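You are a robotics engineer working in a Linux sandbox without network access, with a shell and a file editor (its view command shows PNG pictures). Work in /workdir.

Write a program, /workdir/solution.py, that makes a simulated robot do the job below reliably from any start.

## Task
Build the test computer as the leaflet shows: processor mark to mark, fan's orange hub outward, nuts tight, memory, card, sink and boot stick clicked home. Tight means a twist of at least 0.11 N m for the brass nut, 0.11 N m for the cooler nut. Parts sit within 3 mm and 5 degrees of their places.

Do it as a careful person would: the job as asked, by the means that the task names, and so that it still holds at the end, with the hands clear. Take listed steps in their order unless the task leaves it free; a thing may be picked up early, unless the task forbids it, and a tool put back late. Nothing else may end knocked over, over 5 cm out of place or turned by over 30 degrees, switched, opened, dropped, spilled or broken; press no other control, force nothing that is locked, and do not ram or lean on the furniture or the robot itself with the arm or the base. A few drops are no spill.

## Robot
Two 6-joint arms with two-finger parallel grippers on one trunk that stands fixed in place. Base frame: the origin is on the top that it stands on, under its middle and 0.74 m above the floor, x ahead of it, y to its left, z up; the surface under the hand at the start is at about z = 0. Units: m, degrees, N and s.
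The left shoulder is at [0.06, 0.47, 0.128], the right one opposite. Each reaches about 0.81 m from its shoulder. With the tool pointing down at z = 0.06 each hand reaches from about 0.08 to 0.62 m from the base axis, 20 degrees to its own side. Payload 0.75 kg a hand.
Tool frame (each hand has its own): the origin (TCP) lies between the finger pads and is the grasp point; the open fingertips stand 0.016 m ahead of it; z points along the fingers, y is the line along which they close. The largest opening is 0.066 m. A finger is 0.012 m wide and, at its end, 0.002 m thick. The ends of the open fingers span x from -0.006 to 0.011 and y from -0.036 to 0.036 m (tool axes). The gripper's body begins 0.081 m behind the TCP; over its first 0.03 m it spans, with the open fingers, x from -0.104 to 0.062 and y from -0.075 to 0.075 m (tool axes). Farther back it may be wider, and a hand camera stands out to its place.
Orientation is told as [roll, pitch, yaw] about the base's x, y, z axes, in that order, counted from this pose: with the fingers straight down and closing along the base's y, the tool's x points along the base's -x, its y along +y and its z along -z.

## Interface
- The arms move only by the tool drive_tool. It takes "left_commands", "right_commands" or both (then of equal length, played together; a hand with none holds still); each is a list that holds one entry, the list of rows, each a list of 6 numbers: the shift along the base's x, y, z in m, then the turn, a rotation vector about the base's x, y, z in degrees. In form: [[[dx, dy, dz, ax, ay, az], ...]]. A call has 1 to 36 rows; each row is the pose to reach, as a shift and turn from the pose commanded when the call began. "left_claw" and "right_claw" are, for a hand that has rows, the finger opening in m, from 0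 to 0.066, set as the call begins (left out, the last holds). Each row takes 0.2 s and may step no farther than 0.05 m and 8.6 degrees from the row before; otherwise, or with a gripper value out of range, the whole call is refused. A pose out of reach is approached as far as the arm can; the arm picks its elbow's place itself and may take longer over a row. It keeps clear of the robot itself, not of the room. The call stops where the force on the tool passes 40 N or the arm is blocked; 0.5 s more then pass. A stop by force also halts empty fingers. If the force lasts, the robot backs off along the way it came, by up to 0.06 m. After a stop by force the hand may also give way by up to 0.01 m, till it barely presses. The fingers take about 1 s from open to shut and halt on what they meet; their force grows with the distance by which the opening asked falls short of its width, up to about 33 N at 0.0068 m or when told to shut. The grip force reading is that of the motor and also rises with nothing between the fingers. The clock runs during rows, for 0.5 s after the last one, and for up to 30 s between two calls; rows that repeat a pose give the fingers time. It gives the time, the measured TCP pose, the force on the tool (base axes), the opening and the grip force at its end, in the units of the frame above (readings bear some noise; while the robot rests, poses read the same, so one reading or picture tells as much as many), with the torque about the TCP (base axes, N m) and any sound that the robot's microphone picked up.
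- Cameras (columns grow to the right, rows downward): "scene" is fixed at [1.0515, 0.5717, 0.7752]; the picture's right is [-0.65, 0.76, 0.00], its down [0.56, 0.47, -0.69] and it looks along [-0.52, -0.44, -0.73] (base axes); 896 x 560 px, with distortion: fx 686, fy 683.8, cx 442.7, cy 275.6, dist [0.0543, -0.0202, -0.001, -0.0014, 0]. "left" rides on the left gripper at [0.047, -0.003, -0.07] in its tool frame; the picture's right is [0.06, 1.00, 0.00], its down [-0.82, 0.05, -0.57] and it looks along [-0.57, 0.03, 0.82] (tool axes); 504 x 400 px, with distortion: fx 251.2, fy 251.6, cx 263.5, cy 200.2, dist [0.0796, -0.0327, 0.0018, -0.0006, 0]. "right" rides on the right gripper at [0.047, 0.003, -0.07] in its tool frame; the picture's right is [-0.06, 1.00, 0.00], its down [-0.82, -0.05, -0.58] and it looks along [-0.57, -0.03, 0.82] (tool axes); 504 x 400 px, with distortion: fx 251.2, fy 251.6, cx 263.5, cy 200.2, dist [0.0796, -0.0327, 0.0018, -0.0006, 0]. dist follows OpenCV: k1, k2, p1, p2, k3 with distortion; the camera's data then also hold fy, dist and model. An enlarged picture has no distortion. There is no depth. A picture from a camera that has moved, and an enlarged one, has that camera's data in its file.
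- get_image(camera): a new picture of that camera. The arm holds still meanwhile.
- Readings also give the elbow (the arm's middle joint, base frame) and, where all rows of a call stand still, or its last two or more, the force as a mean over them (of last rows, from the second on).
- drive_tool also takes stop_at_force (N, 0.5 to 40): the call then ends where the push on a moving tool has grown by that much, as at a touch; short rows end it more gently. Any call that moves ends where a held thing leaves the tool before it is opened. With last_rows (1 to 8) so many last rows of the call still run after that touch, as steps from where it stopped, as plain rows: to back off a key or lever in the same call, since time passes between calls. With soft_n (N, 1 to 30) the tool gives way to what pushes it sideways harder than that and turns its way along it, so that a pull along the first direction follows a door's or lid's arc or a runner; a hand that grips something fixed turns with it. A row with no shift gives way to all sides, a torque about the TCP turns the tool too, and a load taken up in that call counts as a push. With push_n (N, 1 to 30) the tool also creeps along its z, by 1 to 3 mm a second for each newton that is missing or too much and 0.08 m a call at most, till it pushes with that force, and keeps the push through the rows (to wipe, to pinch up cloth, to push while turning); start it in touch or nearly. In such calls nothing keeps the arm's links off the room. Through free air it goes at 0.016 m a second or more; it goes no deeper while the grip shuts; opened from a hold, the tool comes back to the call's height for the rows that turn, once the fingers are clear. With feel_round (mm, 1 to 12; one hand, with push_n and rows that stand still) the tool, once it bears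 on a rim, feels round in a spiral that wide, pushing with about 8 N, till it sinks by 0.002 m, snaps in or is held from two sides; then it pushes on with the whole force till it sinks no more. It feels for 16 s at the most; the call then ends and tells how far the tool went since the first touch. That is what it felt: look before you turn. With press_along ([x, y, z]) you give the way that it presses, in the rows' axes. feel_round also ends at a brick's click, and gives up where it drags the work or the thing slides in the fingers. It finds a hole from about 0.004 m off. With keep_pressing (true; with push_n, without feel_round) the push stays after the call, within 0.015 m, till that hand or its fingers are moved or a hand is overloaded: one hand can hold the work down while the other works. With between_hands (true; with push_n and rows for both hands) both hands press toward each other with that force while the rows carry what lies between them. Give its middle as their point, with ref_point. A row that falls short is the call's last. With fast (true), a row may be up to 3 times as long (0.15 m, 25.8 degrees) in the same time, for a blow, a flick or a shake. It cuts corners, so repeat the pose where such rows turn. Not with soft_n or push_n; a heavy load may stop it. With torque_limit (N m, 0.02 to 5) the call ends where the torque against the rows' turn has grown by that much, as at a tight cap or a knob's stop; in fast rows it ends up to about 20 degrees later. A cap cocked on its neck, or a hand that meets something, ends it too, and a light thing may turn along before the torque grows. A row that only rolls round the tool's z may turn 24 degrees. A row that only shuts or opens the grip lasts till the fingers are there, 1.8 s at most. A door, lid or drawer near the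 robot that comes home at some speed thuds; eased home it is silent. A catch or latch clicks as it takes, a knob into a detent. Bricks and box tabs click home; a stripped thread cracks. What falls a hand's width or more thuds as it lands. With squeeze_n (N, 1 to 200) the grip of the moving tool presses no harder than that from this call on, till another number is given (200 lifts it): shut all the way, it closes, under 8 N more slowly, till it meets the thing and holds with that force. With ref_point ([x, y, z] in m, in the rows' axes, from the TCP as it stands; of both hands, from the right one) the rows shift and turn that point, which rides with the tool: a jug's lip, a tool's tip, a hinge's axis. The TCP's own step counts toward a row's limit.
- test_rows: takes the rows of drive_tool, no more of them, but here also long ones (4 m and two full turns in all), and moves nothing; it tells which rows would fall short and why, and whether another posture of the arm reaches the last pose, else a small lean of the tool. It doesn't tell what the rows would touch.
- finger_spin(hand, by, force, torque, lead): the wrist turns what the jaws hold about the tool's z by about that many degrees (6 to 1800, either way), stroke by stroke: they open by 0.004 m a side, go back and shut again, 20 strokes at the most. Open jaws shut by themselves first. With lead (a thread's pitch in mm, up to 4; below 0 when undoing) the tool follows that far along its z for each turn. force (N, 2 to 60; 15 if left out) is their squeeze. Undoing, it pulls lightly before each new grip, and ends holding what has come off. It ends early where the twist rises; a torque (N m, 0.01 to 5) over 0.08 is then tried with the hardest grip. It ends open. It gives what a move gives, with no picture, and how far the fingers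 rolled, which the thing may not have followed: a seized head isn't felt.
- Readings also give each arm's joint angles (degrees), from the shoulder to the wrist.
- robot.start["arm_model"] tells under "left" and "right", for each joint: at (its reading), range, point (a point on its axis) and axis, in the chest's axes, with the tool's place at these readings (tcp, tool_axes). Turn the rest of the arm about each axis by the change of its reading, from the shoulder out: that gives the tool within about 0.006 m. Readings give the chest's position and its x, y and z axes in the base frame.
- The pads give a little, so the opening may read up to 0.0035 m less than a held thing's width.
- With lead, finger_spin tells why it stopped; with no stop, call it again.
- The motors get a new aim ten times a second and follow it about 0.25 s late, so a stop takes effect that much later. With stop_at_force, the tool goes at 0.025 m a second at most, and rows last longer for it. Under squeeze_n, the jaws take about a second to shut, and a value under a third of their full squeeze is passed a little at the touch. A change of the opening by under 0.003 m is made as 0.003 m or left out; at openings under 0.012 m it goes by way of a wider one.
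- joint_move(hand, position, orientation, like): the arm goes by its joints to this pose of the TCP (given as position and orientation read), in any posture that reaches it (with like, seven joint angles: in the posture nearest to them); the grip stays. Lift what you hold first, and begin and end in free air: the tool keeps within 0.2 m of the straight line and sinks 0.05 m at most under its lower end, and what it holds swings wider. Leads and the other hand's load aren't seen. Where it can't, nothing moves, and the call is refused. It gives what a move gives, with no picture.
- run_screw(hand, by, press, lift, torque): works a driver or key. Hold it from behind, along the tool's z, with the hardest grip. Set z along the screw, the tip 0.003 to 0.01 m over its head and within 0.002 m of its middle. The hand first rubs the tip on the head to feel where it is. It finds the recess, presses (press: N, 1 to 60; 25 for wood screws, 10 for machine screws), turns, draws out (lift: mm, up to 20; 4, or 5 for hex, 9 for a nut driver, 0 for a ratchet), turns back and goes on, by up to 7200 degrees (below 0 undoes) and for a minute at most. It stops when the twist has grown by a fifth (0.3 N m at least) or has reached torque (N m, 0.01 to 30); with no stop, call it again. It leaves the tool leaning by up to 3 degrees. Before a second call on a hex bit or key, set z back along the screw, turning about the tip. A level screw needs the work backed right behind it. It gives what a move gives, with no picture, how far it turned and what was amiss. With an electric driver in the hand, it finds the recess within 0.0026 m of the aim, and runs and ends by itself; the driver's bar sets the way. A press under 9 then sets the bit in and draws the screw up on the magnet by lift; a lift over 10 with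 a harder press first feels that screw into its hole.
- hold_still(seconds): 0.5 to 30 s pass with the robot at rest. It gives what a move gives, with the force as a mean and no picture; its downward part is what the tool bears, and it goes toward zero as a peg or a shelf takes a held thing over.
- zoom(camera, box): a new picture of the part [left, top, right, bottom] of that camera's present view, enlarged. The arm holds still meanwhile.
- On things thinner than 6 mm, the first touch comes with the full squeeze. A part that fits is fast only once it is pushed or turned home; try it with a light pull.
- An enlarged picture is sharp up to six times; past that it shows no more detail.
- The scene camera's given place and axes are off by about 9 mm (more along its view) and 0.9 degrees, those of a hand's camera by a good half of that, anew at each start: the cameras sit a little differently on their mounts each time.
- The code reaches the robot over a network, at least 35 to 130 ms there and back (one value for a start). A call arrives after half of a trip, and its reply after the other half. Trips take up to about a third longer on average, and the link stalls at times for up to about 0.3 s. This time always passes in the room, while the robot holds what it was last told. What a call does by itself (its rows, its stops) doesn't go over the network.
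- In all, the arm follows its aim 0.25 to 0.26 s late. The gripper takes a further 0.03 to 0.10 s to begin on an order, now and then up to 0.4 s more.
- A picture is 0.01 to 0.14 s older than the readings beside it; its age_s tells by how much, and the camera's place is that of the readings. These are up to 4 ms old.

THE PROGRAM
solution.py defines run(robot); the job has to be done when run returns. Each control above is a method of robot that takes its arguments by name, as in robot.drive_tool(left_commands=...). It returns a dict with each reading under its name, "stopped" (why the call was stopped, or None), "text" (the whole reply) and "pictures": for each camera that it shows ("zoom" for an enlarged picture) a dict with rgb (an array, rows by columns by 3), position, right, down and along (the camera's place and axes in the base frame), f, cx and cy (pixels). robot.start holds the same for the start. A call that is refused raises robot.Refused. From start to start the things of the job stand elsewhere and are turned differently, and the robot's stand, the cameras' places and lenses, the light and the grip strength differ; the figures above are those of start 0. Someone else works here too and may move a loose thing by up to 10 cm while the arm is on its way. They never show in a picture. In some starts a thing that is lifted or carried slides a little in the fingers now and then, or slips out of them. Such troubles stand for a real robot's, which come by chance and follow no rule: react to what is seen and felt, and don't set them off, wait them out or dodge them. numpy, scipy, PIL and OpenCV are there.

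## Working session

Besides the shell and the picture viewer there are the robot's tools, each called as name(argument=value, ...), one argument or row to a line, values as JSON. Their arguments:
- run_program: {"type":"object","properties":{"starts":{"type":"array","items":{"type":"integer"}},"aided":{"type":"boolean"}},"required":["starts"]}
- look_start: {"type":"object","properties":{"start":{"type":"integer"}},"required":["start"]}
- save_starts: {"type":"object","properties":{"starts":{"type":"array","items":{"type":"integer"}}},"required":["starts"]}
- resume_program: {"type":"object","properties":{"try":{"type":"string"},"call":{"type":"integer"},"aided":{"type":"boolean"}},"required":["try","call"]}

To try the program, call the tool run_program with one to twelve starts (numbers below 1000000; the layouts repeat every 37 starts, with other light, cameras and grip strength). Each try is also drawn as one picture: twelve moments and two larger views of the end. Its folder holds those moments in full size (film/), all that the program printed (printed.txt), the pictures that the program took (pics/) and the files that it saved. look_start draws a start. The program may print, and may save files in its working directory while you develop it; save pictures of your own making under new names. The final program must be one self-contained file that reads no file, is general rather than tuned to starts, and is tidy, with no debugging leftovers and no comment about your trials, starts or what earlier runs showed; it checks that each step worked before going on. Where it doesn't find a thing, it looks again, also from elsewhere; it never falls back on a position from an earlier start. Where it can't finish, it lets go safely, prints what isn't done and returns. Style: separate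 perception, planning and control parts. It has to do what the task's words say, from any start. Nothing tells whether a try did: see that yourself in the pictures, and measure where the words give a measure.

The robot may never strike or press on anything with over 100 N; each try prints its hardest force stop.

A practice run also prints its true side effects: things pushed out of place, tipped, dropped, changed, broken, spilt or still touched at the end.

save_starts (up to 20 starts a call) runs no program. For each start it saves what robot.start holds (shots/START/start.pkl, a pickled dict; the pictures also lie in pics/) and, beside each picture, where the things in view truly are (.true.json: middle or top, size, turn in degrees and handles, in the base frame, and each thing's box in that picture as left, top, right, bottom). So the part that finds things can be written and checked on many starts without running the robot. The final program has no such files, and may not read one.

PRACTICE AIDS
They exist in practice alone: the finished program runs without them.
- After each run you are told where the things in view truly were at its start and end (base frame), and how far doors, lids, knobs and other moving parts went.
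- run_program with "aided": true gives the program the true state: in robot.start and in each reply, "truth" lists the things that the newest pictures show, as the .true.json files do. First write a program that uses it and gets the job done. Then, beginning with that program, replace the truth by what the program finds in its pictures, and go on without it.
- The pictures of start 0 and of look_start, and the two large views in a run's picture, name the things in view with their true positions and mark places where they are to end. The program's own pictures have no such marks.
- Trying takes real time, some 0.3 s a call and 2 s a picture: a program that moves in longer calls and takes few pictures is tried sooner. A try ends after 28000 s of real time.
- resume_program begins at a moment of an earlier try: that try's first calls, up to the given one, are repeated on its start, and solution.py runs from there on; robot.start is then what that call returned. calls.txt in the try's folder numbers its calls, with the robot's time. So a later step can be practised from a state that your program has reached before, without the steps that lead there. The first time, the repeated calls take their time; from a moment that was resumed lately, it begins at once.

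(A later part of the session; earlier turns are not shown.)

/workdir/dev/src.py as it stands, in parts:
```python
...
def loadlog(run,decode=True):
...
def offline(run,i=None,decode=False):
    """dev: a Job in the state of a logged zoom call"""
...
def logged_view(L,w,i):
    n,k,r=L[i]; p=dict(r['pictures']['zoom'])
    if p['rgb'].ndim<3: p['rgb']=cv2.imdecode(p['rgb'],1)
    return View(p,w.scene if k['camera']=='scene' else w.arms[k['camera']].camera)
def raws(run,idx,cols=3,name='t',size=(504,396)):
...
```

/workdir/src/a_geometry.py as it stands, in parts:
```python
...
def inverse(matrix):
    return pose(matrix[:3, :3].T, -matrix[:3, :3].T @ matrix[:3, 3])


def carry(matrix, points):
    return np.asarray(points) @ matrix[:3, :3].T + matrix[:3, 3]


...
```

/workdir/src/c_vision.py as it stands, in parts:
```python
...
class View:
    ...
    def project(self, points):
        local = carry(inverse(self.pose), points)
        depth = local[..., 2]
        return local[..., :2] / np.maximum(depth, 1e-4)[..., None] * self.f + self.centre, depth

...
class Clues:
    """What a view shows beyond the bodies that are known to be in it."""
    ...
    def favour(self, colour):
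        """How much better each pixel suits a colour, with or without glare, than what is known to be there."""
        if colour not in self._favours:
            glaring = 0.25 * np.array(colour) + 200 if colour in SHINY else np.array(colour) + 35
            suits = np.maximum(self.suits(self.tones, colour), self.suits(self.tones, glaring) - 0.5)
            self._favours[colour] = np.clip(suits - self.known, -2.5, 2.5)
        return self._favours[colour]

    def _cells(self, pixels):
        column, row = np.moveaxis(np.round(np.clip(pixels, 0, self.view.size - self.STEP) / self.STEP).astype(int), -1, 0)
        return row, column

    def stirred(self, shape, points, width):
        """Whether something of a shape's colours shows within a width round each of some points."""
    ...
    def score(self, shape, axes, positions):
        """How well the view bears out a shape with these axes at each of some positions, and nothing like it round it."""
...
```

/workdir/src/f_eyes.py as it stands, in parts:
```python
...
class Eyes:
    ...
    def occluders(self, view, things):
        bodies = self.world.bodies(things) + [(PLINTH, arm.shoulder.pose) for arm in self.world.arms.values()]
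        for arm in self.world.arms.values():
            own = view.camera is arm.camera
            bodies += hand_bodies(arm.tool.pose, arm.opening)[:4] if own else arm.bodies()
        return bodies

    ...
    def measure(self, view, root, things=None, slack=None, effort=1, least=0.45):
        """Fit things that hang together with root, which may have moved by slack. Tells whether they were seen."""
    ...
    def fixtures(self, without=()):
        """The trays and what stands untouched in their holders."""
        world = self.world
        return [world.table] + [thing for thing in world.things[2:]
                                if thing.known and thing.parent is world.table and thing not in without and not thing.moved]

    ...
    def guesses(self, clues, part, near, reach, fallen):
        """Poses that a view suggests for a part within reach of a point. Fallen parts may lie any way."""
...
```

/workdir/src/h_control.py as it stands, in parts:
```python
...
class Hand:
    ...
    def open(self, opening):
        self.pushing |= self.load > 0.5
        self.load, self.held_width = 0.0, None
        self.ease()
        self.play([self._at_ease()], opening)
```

View /workdir/pics/t.png

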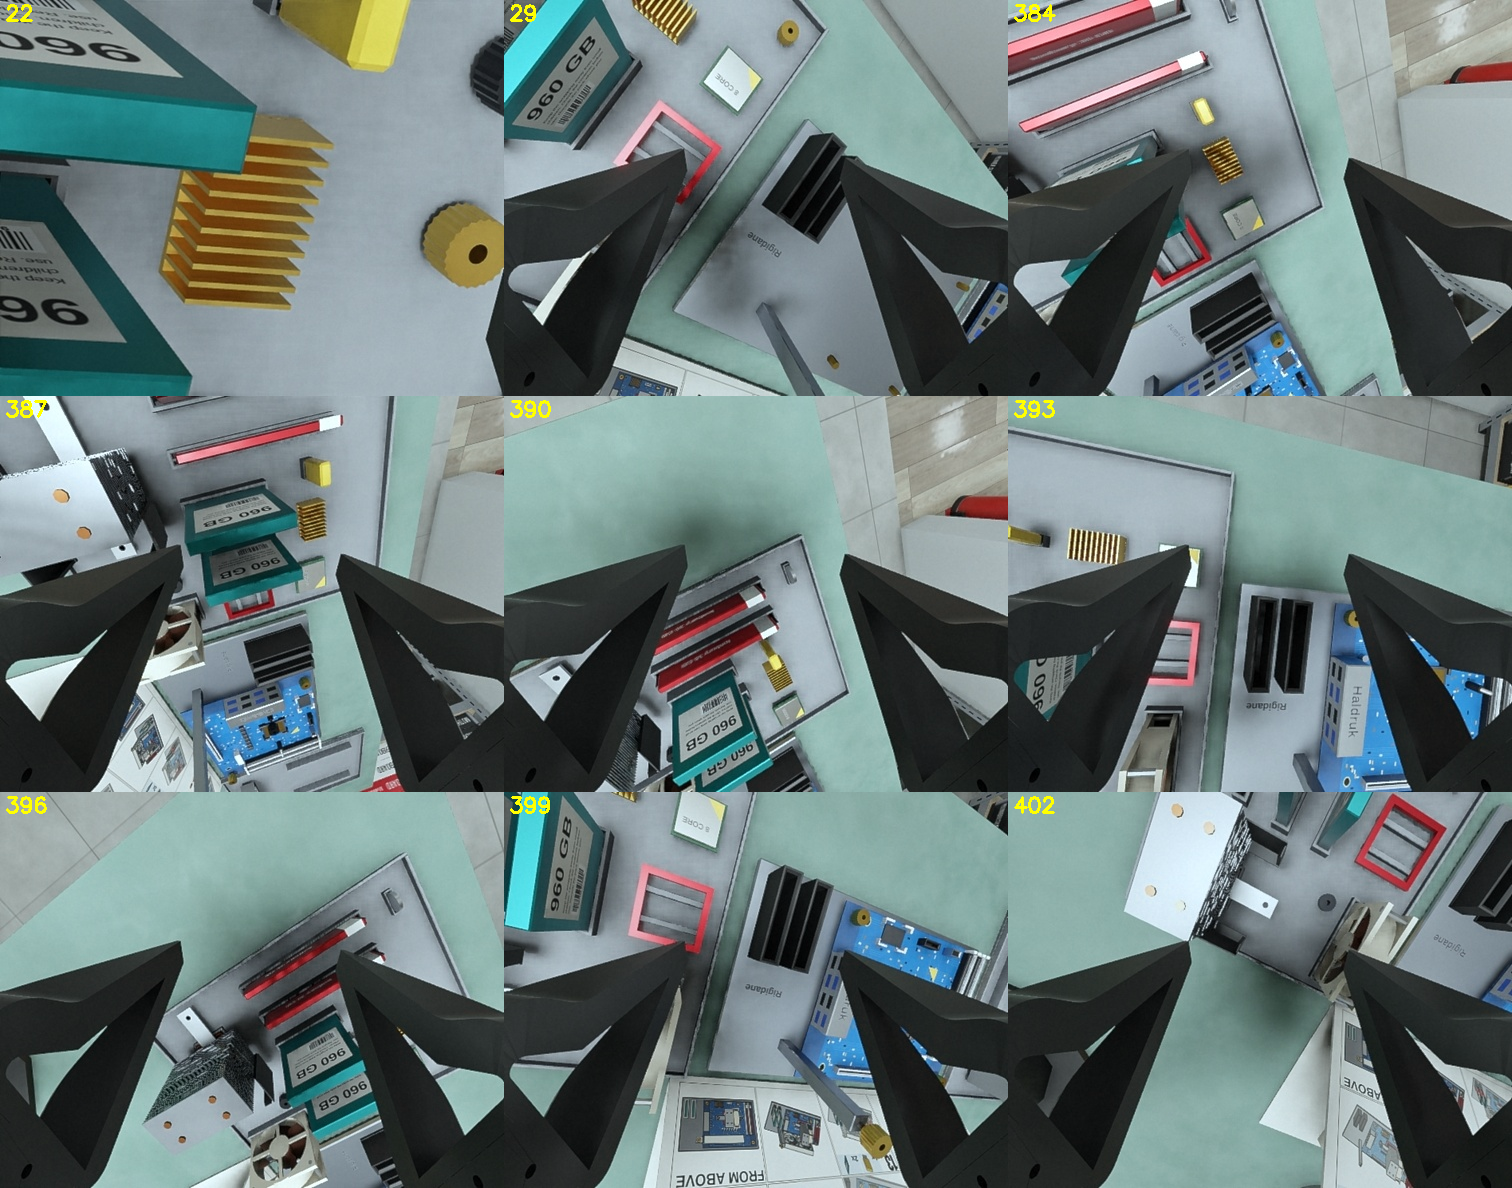

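```bash
cd /workdir; grep -n "^GUNMETAL\|GUNMETAL *=\|^SHINY\|GUNMETAL," src/*.py | head; grep -n -A8 "^def likeness" src/c_vision.py; cat > /tmp/a.py <<'E'
from src import *
L,J,w=offline('017_start201',402); E=J.eyes
v=logged_view(L,w,402); E.measure(v,w.table,E.fixtures(),effort=2)
nut=[p for p in w.cooler_nuts if not p.known][0]
C=Clues(v,E.occluders(v,[]))
P=at(-62,272,4); px=v.project(carry(P,nut.kind.middle)[None])[0][0]; print(px)
x,y=px.astype(int); print(v.rgb[y-4:y+5:4,x-14:x+15:4].reshape(-1,3).T)
f=C.favour(tuple(nut.shape.colours[0])); r,c=C._cells(px); print(np.round(f[r-5:r+6,c-5:c+6],1)); print(np.round(C.known[r-5:r+6,c-5:c+6],1)); print(C.balance)
sp=np.array([[-62+i,272+j,4] for i in range(-6,7,3) for j in range(-6,7,3)])*MM
print(C.score(nut.shape,np.eye(3),sp).reshape(5,5)); print(C.stirred(nut.shape,sp,0.012).reshape(5,5))
E
./py /tmp/a.py
```

```text
src/b_models.py:10:GUNMETAL = (85, 85, 88)
src/b_models.py:11:SHINY = (BRASS, COPPER, STEEL)
392:def likeness(tones, expected, light, hue):
393-    """The log-likelihood of tones where others are expected, with some scatter in lightness and in hue. Shadows darken."""
394-    miss = tones - expected
395-    level = miss.mean(axis=-1)
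396-    tint = ((miss - level[..., None]) ** 2).sum(axis=-1)
397-    level = level / (light + 0.07 * (level < 0))
398-    return -8 * np.log1p(level ** 2 / 15) - 3 * np.log1p(tint / hue ** 2 / 4) - np.log(light * hue ** 2)
399-
400-
   #0 left trays: ok s=0.65 n=415 z=1.0 [ 0.4 -0.   0.2] [ 0.1 -0.  -0. ]
[318.1  110.36]
[[142 136  59  70  67  64 132 133 143 136  72  68  13  66 104 121 132 123  61  65  66  61 116 113]
 [155 148  69  78  73  72 144 145 156 148  80  74  17  72 114 133 146 135  70  73  72  69 126 125]
 [163 154  76  85  78  79 150 151 164 154  87  79  22  77 121 139 152 141  74  80  79  76 133 131]]
[[-1.9 -1.9 -1.9 -1.9 -1.8 -1.8 -1.8 -1.8 -1.8 -1.9 -1.9]
 [-1.9 -1.9 -1.9 -1.8 -1.8 -1.8 -1.7 -1.8 -1.8 -1.8 -1.8]
 [-1.9 -1.9 -1.8 -1.7 -1.2 -0.3 -0.4 -1.4 -1.7 -1.8 -1.8]
 [-1.8 -1.8 -1.8 -0.3  0.6  0.6  0.7  0.7 -1.4 -1.7 -1.7]
 [-1.8 -1.8 -1.4  0.7  0.6  1.3  2.   1.  -0.1 -1.6 -1.6]
 [-1.8 -1.8 -0.9  0.7  0.7  1.6  2.5  1.   0.2 -1.5 -1.5]
 [-1.8 -1.7 -1.2  1.   0.8  1.1  1.1  1.1 -0.8 -1.4 -1.4]
 [-1.8 -1.7 -1.5 -0.   0.9  1.   0.9 -0.3 -1.4 -1.4 -1.4]
 [-1.7 -1.6 -1.5 -1.2 -1.1 -1.  -1.2 -1.3 -1.3 -1.3 -1.1]
 [-1.7 -1.6 -1.5 -1.3 -1.3 -1.3 -1.3 -1.3 -1.3 -1.1  0.5]
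 [-1.6 -1.6 -1.5 -1.4 -1.3 -1.3 -1.3 -1.3 -1.2 -0.8  1.5]]
[[7.5 7.5 7.5 7.6 7.7 7.7 7.7 7.7 7.7 7.6 7.6]
 [7.5 7.5 7.6 7.7 7.7 7.7 7.8 7.7 7.7 7.7 7.7]
 [7.6 7.6 7.7 7.7 7.3 6.6 6.7 7.6 7.7 7.7 7.7]
 [7.6 7.7 7.7 6.6 5.7 6.  5.9 5.6 7.6 7.8 7.8]
 [7.7 7.7 7.6 5.6 6.2 5.6 4.8 5.7 6.5 7.8 7.8]
 [7.7 7.7 7.1 5.8 6.2 5.2 2.8 5.7 6.4 7.7 7.7]
 [7.7 7.7 7.4 5.5 5.8 5.3 5.5 5.2 7.1 7.7 7.6]
 [7.7 7.7 7.7 6.7 5.6 5.4 5.4 6.7 7.7 7.6 7.6]
 [7.7 7.7 7.7 7.6 7.6 7.4 7.4 7.6 7.7 7.6 7.6]
 [7.7 7.7 7.7 7.7 7.6 7.6 7.6 7.6 7.7 7.6 6.2]
 [7.8 7.7 7.7 7.7 7.7 7.6 7.6 7.6 7.6 7.4 5. ]]
[-0.08 -0.04 -0.02]
[[-0.67 -0.36 -0.17 -0.46 -0.48]
 [-0.4  -0.03  0.32  0.14 -0.19]
 [-0.31  0.04  0.66  0.22 -0.16]
 [-0.44 -0.15  0.07 -0.1  -0.5 ]
 [-0.81 -0.58 -0.44 -0.49 -0.89]]
[[ True  True  True  True  True]
 [ True  True  True  True  True]
 [ True  True  True  True  True]
 [ True  True  True  True  True]
 [ True  True  True  True False]]
```

```bash
cd /workdir; cat > /tmp/a.py <<'E'
from src import *
for n in range(20):
    T=json.load(open(f'/workdir/shots/{n}/pics/000_scene.true.json'))['things']; F=next(t for t in T if t['name']=='test frame')
    lay=inverse(at(F['centre'][0]*1e3,F['centre'][1]*1e3,0,F['yaw']-90)); s=''
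    for nm,c in(('brass nut','b'),('cooler nut','c'),('chipset sink','s'),('cooler fan','f'),('tower cooler','T'),('video card','V')):
        for t in T:
            if t['name']==nm:
                P=carry(lay,np.array([*t['centre'][:2],t['foot_top_z'][0]]))/MM
                s+=f" {c}({P[0]:.0f},{P[1]:.0f},{P[2]:.0f})" if c in 'bcs' else f" {c}({P[0]:.0f},{P[1]:.0f})"
    print(n,s)
L,J,w=offline('017_start201',402); E=J.eyes
v=logged_view(L,w,402); E.measure(v,w.table,E.fixtures(),effort=2)
nut=[p for p in w.cooler_nuts if not p.known][0]
C=Clues(v,E.occluders(v,[]))
for fallen in (0,1):
    t=time.time(); G,d=E.guesses(C,nut,np.zeros(3),2,fallen); print(time.time()-t)
    print([(np.round(g[:3,3]/MM).astype(int).tolist(),round(C.score(nut.shape,g[:3,:3],g[None,:3,3])[0],2)) for g in G])
E
./py /tmp/a.py
```

```text
0  b(145,222,4) b(145,259,4) c(145,333,4) c(145,370,4) s(90,300,4) f(-218,273) T(-90,375)
1  b(148,292,4) b(145,259,4) c(145,333,4) c(43,454,0) s(143,371,4) f(-258,279) T(-90,375)
2  b(184,289,0) b(145,259,4) c(145,333,4) c(187,357,0) s(110,302,4) f(-192,261) T(-90,375)
3  b(145,222,4) b(154,454,0) c(145,333,4) c(-109,433,4) s(90,300,4) f(-90,235) T(-100,333)
4  b(145,222,4) b(145,259,4) c(147,304,4) c(145,370,4) s(90,300,4) f(-90,235) T(-90,375)
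5  b(145,222,4) b(145,259,4) c(145,333,4) c(145,370,4) s(90,300,4) f(-243,277) T(-90,375)
6  b(187,351,0) b(147,258,4) c(147,332,4) c(147,369,4) s(91,299,4) f(-89,236) T(-88,376)
7  b(145,222,4) b(185,325,0) c(132,303,4) c(134,350,4) s(90,300,4) f(-90,235) T(-90,375)
8  b(74,507,0) b(145,259,4) c(185,419,0) c(145,370,4) s(-72,283,4) f(-254,271) T(-90,375)
9  b(179,186,0) b(143,260,4) c(143,334,4) c(143,371,4) s(88,301,4) f(-92,234) T(-93,373)
10  b(145,222,4) b(145,259,4) c(130,337,4) c(145,370,4) s(90,300,4) f(-90,235) T(-90,375)
11  b(145,222,4) b(185,400,0) c(158,335,4) c(118,351,4) s(90,300,4) f(-90,235) T(-90,375)
12  b(145,222,4) b(145,259,4) c(132,470,0) c(145,370,4) s(90,300,4) f(-90,235) T(-90,375)
13  b(145,222,4) b(145,259,4) c(185,384,0) c(131,292,4) s(90,300,4) f(-90,235) T(-97,420)
14  b(145,222,4) b(145,259,4) c(137,312,4) s(90,300,4) f(-90,235) T(-90,375) V(-209,-417)
15  b(145,222,4) b(181,453,0) c(130,336,4) c(-60,273,4) s(90,300,4) f(-90,235) T(-90,375)
16  b(145,222,4) b(150,454,0) c(145,333,4) c(-62,272,4) s(90,300,4) f(-90,235) T(-90,375)
17  b(145,222,4) b(145,259,4) c(172,453,0) c(145,370,4) s(90,300,4) f(-217,282) T(-90,375)
18  b(184,312,0) b(145,259,4) c(145,333,4) c(184,349,0) s(90,300,4) f(-90,235) T(-90,375)
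19  b(145,222,4) b(145,259,4) c(155,290,4) c(151,335,4) s(-64,280,4) f(-90,235) T(-90,375)
   #0 left trays: ok s=0.65 n=415 z=1.0 [ 0.4 -0.   0.2] [ 0.1 -0.  -0. ]
0.1750783920288086
[([-158, 284, 0], np.float64(1.08)), ([-180, 258, 0], np.float64(1.0)), ([-162, 277, 0], np.float64(0.8)), ([-162, 291, 0], np.float64(0.81)), ([-158, 262, 0], np.float64(0.73)), ([-187, 255, 0], np.float64(0.73)), ([145, 333, 4], np.float64(0.0))]
16.262397289276123
[([-157, 290, 8], np.float64(1.09)), ([-168, 286, 8], np.float64(1.08)), ([-160, 274, 8], np.float64(1.07)), ([-157, 280, 8], np.float64(0.86)), ([-158, 284, 0], np.float64(1.08)), ([-165, 290, 8], np.float64(1.12)), ([-153, 287, 8], np.float64(1.09)), ([-162, 284, 13], np.float64(1.08)), ([-174, 258, 8], np.float64(1.07)), ([-182, 249, 8], np.float64(1.02)), ([145, 333, 4], np.float64(0.0))]
```

```bash
cd /workdir; grep -v -E "crept|guess" runs/017_start199/log.txt | awk '/===== 9/,0' | sed 's/  */ /g' | cut -c1-170 | head -48;  grep -v -E "crept|guess|#" runs/017_start236/log.txt | awk '/===== 8/,0' | sed 's/  */ /g' | cut -c1-170 | head -40
```

```text
[144 224] ===== 9 cooler nut
[144 224] ROUTE cooler nut [('l', 3, 15), ('l', 4, 15), ('r', 1, 8), ('r', 1, 7)] False
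[146 232] #79 left trays: ok s=0.81 n=184 z=1.1 [0. 0.7 0.2] [-0.1 -0.1 0.1]
[146 232] #80 left cooler nut: NO s=0.14 n=153 z=0.8 [-0.2 0.5 -0.3] [-0. -0. 0.]
[147 232] #81 left trays: ok s=0.82 n=199 z=0.8 [-0. -0.1 0.1] [-0. -0.1 0. ]
[147 232] #82 left cooler nut: NO s=0.26 n=148 z=2.1 [-5.1 -3.9 0.8] [ 0.8 -0.2 0.7]
[148 232] #83 scene trays: NO s=0.41 n=434 z=1.0 [-0.1 0. -0.1] [-0. 0. 0.]
[148 232] #84 scene cooler nut: NO s=0.04 n=121 z=0.3 [ 0.1 -0.2 0. ] [ 0. 0. -0.2]
[149 232] #85 scene trays: NO s=0.41 n=434 z=1.0 [-0.1 0. -0.1] [-0. 0. 0.]
[149 232] #86 scene cooler nut: NO s=0.16 n=109 z=1.0 [-0.5 -2.6 0.9] [1.2 0.8 0.4]
cooler nut: the cooler nut isn't where it was
[149 232] TROUBLE Missing("the cooler nut isn't where it was") 
[151 235] #87 scene frame: ok s=0.63 n=342 z=0.5 [ 0.2 -0.4 0.1] [-0. 0. 0.2]
[153 240] #88 scene trays: ok s=0.67 n=429 z=0.5 [-0. 0. 0.] [0. 0. 0.]
[155 248] #89 left trays: ok s=0.67 n=265 z=1.2 [-0.2 0.8 -0.5] [-0. 0. -0.]
[157 248] #90 left cooler nut: NO s=0.39 n=109 z=1.4 [ 0.1 -1.4 0.5] [2.6 1.9 1.2]
[160 260] #91 left trays: ok s=0.69 n=273 z=1.0 [ 0. -0.1 -0.6] [ 0.1 -0. 0. ]
[162 260] #92 left cooler nut: NO s=0.32 n=85 z=0.9 [-0.5 -0.7 0.2] [-0. 0.2 1.3]
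[163 260] #93 left cooler nut: NO s=0.31 n=172 z=2.3 [ 0.1 2.6 -0. ] [ 1.5 -1.7 2.6]
[166 271] #94 left trays: ok s=0.62 n=315 z=1.1 [ 0. -0.3 0.2] [-0. -0.1 0.1]
[167 271] #95 left cooler nut: NO s=0.49 n=142 z=2.6 [ 0.1 -2.2 0.8] [5.6 3.3 3.4]
[169 279] #96 left trays: ok s=0.63 n=261 z=0.9 [-0.1 0.4 0.2] [0.1 0. 0. ]
[171 279] #97 left cooler nut: NO s=0.48 n=91 z=1.5 [ 1.2 -0.3 0.1] [-0.2 0.4 -4.8]
[172 279] #98 left cooler nut: NO s=0.39 n=106 z=1.8 [ 0.1 2.1 -0.2] [-1.3 -0.2 -0. ]
[173 279] #99 left cooler nut: NO s=0.34 n=171 z=1.2 [-1.2 -0.6 0. ] [-0. -0. 2.7]
[176 291] #100 left trays: ok s=0.70 n=283 z=1.4 [ 0. 0.5 -0.7] [-0.1 0. -0. ]
[178 291] #101 left cooler nut: NO s=0.47 n=97 z=0.6 [-0.4 0.3 0.1] [ 0.2 1.3 -0.9]
[179 291] #102 left cooler nut: NO s=0.49 n=123 z=0.6 [ 0.4 0.4 -0. ] [-0.5 -0.6 1.7]
[181 306] #103 scene trays: ok s=0.69 n=426 z=0.4 [-0. -0. 0.] [0. 0. 0.]
[182 306] #104 scene trays: ok s=0.62 n=458 z=0.8 [ 0. -0. 0.] [ 0. 0. -0.]
[183 306] #105 scene trays: ok s=0.71 n=592 z=1.1 [-0.1 -0. -0. ] [-0. 0. -0.]
[185 372] #106 left trays: ok s=0.69 n=286 z=0.9 [-0.4 0.7 -0.1] [0. 0. 0.]
[187 372] #107 left cooler nut: NO s=0.34 n=99 z=1.2 [ 0.1 -0.7 0.2] [-2.5 -1.6 -1. ]
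[188 372] #108 left cooler nut: NO s=0.36 n=82 z=0.9 [ 1. -0.1 -0.1] [-0.6 0.8 -2.5]
[189 372] #109 left cooler nut: NO s=0.38 n=92 z=1.4 [-1. 1.1 -0.1] [-2.6 -0.7 -0.1]
[192 391] #110 left trays: ok s=0.65 n=310 z=1.0 [ 0.2 -0.1 0.6] [-0.1 -0.1 0. ]
[194 391] #111 left cooler nut: NO s=0.42 n=84 z=1.4 [ 0.3 -1.4 0.3] [-0.7 -0.6 1.4]
[196 425] #112 left trays: ok s=0.73 n=270 z=1.0 [-0. 0.5 -0.5] [0. 0. 0.1]
[198 425] #113 left cooler nut: NO s=0.50 n=88 z=3.0 [-1.4 -2.1 -0.1] [ 8.1 -0.2 -0.9]
[199 425] #114 left cooler nut: NO s=0.38 n=89 z=3.1 [-1.2 -2.2 -0.1] [ 8.8 -0.3 -1.6]
[200 425] #115 left cooler nut: ok s=0.54 n=88 z=2.8 [-0.9 -1.8 0.4] [ 7.8 -0.2 -2.8]
[201 425] #116 scene trays: ok s=0.53 n=418 z=1.7 [-0. 0.1 -0.1] [-0. -0. 0.]
[201 425] #117 scene frame: ok s=0.55 n=547 z=2.4 [-1.3 -0.7 0.1] [ 0. -0. 0.1]
[205 456] #118 left trays: ok s=0.67 n=468 z=1.5 [ 0. 1.1 -0.5] [-0. -0. -0.]
[205 456] #119 left frame: ok s=0.57 n=725 z=4.3 [1.8 1.3 0.8] [-0.2 0.1 0.1]
[207 462] #120 left trays: ok s=0.66 n=529 z=1.4 [ 0.2 0. -0.1] [ 0. -0.3 -0. ]
[207 462] #121 left frame: ok s=0.64 n=524 z=1.5 [-0.5 0. 0.2] [-0.1 -0. -0.1]
[207 462] locate cooler nut 1 0.38 -1.26 1 [-26.2 199.9 18.3 75. 0. 0.2]
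[138 221] ===== 8 cooler nut
[138 221] ROUTE cooler nut [('l', 2, 22), ('l', 3, 23)] False
[148 237] at grasp 1.1 False [ 1.05 -0.01 -0.4 ] [-4.3 -0.82 -0.49]
[149 238] grip cooler nut 14.7 15.7 32.7
[150 240] wiggle [-0.22 1.44 0.97 0.08 -0.27 -0.73] [-0.89 -0.7 0.8 ] [-0.06, 0.03, 0.14] 14.8
[151 244] STOPPED stopped in row 13 (left hand): the held thing left the tool; the commanded pose is now the measured one
[151 244] TEXT stopped in row 13 (left hand): the held thing left the tool; the commanded pose is now the measured one
cooler nut: it slipped out of the left hand
[151 244] TROUBLE Dropped('it slipped out of the left hand') 
[162 262] locate cooler nut 13 0.73 0.97 3 [ 32.4 444.1 4.7 -0.1 -0.4 22.9]
[162 262] ROUTE cooler nut [('l', 3, 23), ('l', 3, 23)] False
[169 280] at grasp 0.42 False [-0.11 0.23 -0.06] [ 0.5 -0.1 0.1]
[170 281] grip cooler nut 14.6 15.7 33.1
[171 283] wiggle [-1.63 2.07 -0.8 0.57 0.05 -0.61] [-0.69 -2.91 -2.39] [-0.19, -0.02, 0.35] 14.8
[172 286] STOPPED stopped in row 10 (left hand): the held thing left the tool; the commanded pose is now the measured one
[172 286] TEXT stopped in row 10 (left hand): the held thing left the tool; the commanded pose is now the measured one
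cooler nut: it slipped out of the left hand
[172 286] TROUBLE Dropped('it slipped out of the left hand') 
[184 308] locate cooler nut 13 0.76 1.15 3 [ 28.5 446.7 21. 179.6 -10.2 3.1]
[184 308] ROUTE cooler nut [('l', 6, 15), ('l', 1, 49), ('r', 2, 99), ('r', 2, 30)] True
[192 330] at grasp 0.57 False [-0.41 -0.19 0.14] [ 4.29 0.01 -3.31]
[193 331] grip cooler nut 14.7 15.7 32.9
[194 334] wiggle [ 0.02 -2.1 0.41 -0.39 -0.25 -0.64] [-7.8 -0.84 0.12] [0.21, 0.08, 0.25] 15.1
[195 337] wiggle [-0.64 0.84 0.39 -0.19 0.23 0.53] [ 4.5 -0.49 -3.91] [-0.05, -0.23, -0.19] 14.8
[196 340] STOPPED stopped in row 8 (left hand): the held thing left the tool; the commanded pose is now the measured one
[196 340] TEXT stopped in row 8 (left hand): the held thing left the tool; the commanded pose is now the measured one
cooler nut: it slipped out of the left hand
[196 340] TROUBLE Dropped('it slipped out of the left hand') 
[208 358] locate cooler nut 13 0.74 1.27 3 [ 33.5 443.8 20.6 179.2 -11.3 2. ]
[208 358] ROUTE cooler nut [('l', 6, 30), ('l', 1, 69), ('r', 1, 69), ('r', 2, 30)] True
[216 378] at grasp 0.64 False [-0.59 0.13 -0.04] [ 1.49 1.11 -0.71]
[217 379] grip cooler nut 14.7 15.7 33.3
[218 382] wiggle [ 1.1 -1.86 -0.07 -0.67 -0.41 -0.5 ] [-10.91 -0.57 -4.28] [0.37, -0.01, 0.28] 16.2
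[219 385] wiggle [-0.56 7.96 -1.89 0.62 0.24 0.77] [ 2.81 -2.29 -1.8 ] [-0.21, 0.0, -0.18] 15.0
[220 387] STOPPED stopped in row 9 (left hand): the held thing left the tool; the commanded pose is now the measured one
[220 387] TEXT stopped in row 9 (left hand): the held thing left the tool; the commanded pose is now the measured one
cooler nut: it slipped out of the left hand
[220 387] TROUBLE Dropped('it slipped out of the left hand') 
[232 413] locate cooler nut 13 0.75 0.85 3 [ 40.4 441.6 20.4 179. -13.2 2.4]
[232 413] ROUTE cooler nut [('l', 7, 23), ('l', 1, 72), ('r', 1, 72), ('r', 2, 30)] True
```

```bash
cd /workdir; grep -E "guess cooler|cooler nut: " runs/017_start236/log.txt | sed 's/  */ /g' | cut -c1-100 | awk '/ 4[345][0-9]\. / || /cooler nut:/' | head -24; echo; grep -E "guess cooler|cooler nut: " runs/017_start199/log.txt | sed 's/  */ /g' | cut -c1-100 | awk '/ 4[345][0-9]\. / || /ok s/' | head -20; grep SURVEY runs/017_start{199,236}/log.txt | sed 's/  */ /g' | grep -o "'cooler nut', array([^)]*)"; grep -n "locate" runs/017_start199/log.txt | sed 's/  */ /g'
```

```text
[24 18] #18 left cooler nut: ok s=0.76 n=152 z=1.4 [-0.1 0.3 -0. ] [ 0. -0.1 -6.1]
[28 27] #21 left cooler nut: NO s=0.44 n=95 z=1.3 [ 0.2 1.5 -0.1] [-0. 0. -0.1]
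[53 114] #41 left cooler nut: NO s=0.41 n=191 z=1.0 [ 0.6 -1. 0. ] [0. 0.1 0.4]
[57 119] #43 left cooler nut: NO s=0.32 n=169 z=2.2 [ 0.4 -2.5 0.1] [0. 0. 0.]
[60 123] guess cooler nut [ 31. 431. 4.] 0.59 21 0.7 0.7
[60 123] guess cooler nut [ 34. 445. 11.] 0.7 24 0.94 0.94
[61 123] #45 left cooler nut: NO s=0.52 n=159 z=1.1 [-0.4 -1.1 -0. ] [0. 0. 0.7]
[62 123] #46 left cooler nut: NO s=0.37 n=130 z=2.2 [ 0.8 -2.5 0. ] [ 0. -0. -0.1]
[72 135] #50 left cooler nut: NO s=0.46 n=197 z=1.0 [-0.1 -0.9 -0.2] [-0.1 -0.2 0.9]
[75 140] guess cooler nut [ 30. 445. 11.] 0.68 31 1.88 1.88
[76 140] #52 left cooler nut: NO s=0.49 n=207 z=0.7 [ 0.4 -0.6 -0.2] [0. 0. 0.7]
[77 140] #53 left cooler nut: NO s=0.28 n=160 z=0.6 [-0.1 0.7 -0. ] [ 0. 0. -0.1]
[89 168] guess cooler nut [ 27. 445. 11.] 0.8 20 1.31 1.31
[90 168] #58 left cooler nut: ok s=0.59 n=125 z=0.5 [ 0.2 0.2 -0.1] [-0. 0.2 0.1]
[142 233] #78 left cooler nut: NO s=0.23 n=123 z=2.5 [-2.5 0.8 0.4] [-0.1 0.1 -0.2]
[143 233] #80 left cooler nut: ok s=0.54 n=125 z=2.4 [ 7.4 -2. 0.6] [ 0.5 1.8 -1.9]
cooler nut: it slipped out of the left hand
[156 251] guess cooler nut [ 29. 437. 17.] 0.66 20 1.2 1.2
[156 251] guess cooler nut [ 33. 443. 25.] 0.84 21 1.18 1.18
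[156 251] guess cooler nut [ 36. 447. 20.] 0.49 21 0.96 0.96
[156 251] guess cooler nut [ 34. 442. 11.] 0.79 35 0.85 0.85
[156 251] guess cooler nut [ 36. 438. 31.] 0.52 37 0.29 0.29
[156 251] guess cooler nut [ 33. 442. 12.] 0.76 38 0.88 0.88
[156 251] guess cooler nut [ 33. 442. 9.] 0.77 38 0.84 0.84

[24 20] #18 left cooler nut: ok s=0.70 n=141 z=0.9 [-0.7 0.7 -0.1] [ 0.1 0. -0.1]
[45 116] #36 scene cooler nut: ok s=0.60 n=141 z=0.7 [-0.1 0.5 -0.1] [ 0.1 -0.1 0. ]
[111 196] #64 left cooler nut: ok s=0.49 n=116 z=3.2 [-3.7 -8.9 -3.2] [ 2.6 -2.9 0. ]
[121 204] #66 left cooler nut: ok s=0.70 n=91 z=1.9 [ 0.3 0.1 -7.4] [-1.8 -0.4 0. ]
[124 209] #68 left cooler nut: ok s=0.50 n=99 z=0.5 [ 0. -0. -0.3] [0.8 0.2 0.1]
[125 209] #70 scene cooler nut: ok s=0.65 n=39 z=1.2 [ 0.1 0.3 -0.4] [ 2.5 0.4 -0.1]
[129 212] #72 left cooler nut: ok s=0.56 n=96 z=0.3 [ 0. -0. -0.1] [-0. -0. -0.]
[130 212] #74 scene cooler nut: ok s=0.57 n=46 z=0.9 [-0. -0.1 0.3] [-0.5 -0.3 0. ]
[143 224] #76 left cooler nut: ok s=0.68 n=120 z=0.9 [-0. 0.1 -1.1] [-0.2 -0.2 -0.1]
[144 224] #78 scene cooler nut: ok s=0.77 n=106 z=1.8 [ 0.2 -0.2 0.7] [ 0.6 -0.7 -0.2]
[200 425] #115 left cooler nut: ok s=0.54 n=88 z=2.8 [-0.9 -1.8 0.4] [ 7.8 -0.2 -2.8]
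[217 494] guess cooler nut [ 32. 443. 24.] 0.78 21 2.04 2.04
[217 494] guess cooler nut [ 32. 443. 11.] 0.54 35 1.91 1.91
[217 494] guess cooler nut [ 39. 443. 19.] 0.54 23 1.6 1.6
[217 494] guess cooler nut [ 26. 447. 19.] 0.48 10 1.6 1.6
[218 494] #127 left cooler nut: ok s=0.63 n=148 z=2.3 [ 0. 0.2 -0.3] [ 2.9 6.7 -4. ]
[227 519] #135 left cooler nut: ok s=0.54 n=89 z=0.3 [ 0.4 -0. -0.2] [-0. -0. -0.]
[241 540] guess cooler nut [ 29. 446. 21.] 0.83 17 0.35 0.35
[241 540] guess cooler nut [ 31. 439. 16.] 0.46 17 -0.36 -0.36
[244 548] guess cooler nut [ 30. 456. 18.] 0.56 9 1.31 1.31
'cooler nut', array([136.8, 312.1, 3.8, 0.1, 0.1, -0.1])
'cooler nut', array([141.9, 321.4, 16.5, 0.2, -0.1, 0. ])
'cooler nut', array([138.4, 311.8, 4.1, 0. , 0. , -6.1])
'cooler nut', array([ 27.6, 445. , 10.8, 0. , 0.3, 0.1])
55:[41 83] locate video card 13 0.65 0.61 2 [-152.5 -397.1 29.8 -126.6 1.1 127.2]
285:[207 462] locate cooler nut 1 0.38 -1.26 1 [-26.2 199.9 18.3 75. 0. 0.2]
312:[223 506] locate cooler nut 8 0.8 1.33 3 [ 32.9 443.7 20. -179.3 11.9 0.2]
355:[251 567] locate cooler nut 12 0.73 0.9 3 [ 29.2 446.2 20.2 -179.3 -12.7 -2.6]
388:[274 615] locate cooler nut 13 0.7 0.88 3 [ 32.8 445.8 19.9 -179.2 11.6 -2.9]
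420:[298 667] locate cooler nut 13 0.71 0.95 3 [ 37.9 443.9 20.1 -178.9 13.1 -3.2]
460:[323 732] locate cooler nut 13 0.74 0.87 3 [ 45.1 443.6 20. -179. 14.2 -3.5]
498:[348 794] locate cooler nut 13 0.61 0.94 2 [ 39. 448. 20.8 -178.3 12.9 -6.2]
```

```bash
cd /workdir; cat > /tmp/a.py <<'E'
from src import *
L=loadlog('017_start236',False)
idx=[i for i in range(139,210) if L[i][0]=='zoom']; print([(i,L[i][1]['camera']) for i in idx])
raws(L,[idx[0],156,160,162,180,184],3)
E
./py /tmp/a.py
```

```text
[(141, 'left'), (142, 'left'), (143, 'left'), (153, 'scene'), (156, 'scene'), (157, 'scene'), (158, 'scene'), (160, 'left'), (162, 'left'), (165, 'left'), (166, 'left'), (175, 'scene'), (178, 'scene'), (179, 'scene'), (180, 'scene'), (182, 'left'), (184, 'left'), (187, 'left'), (199, 'scene'), (202, 'scene'), (203, 'scene'), (204, 'scene'), (206, 'left'), (208, 'left')]
```

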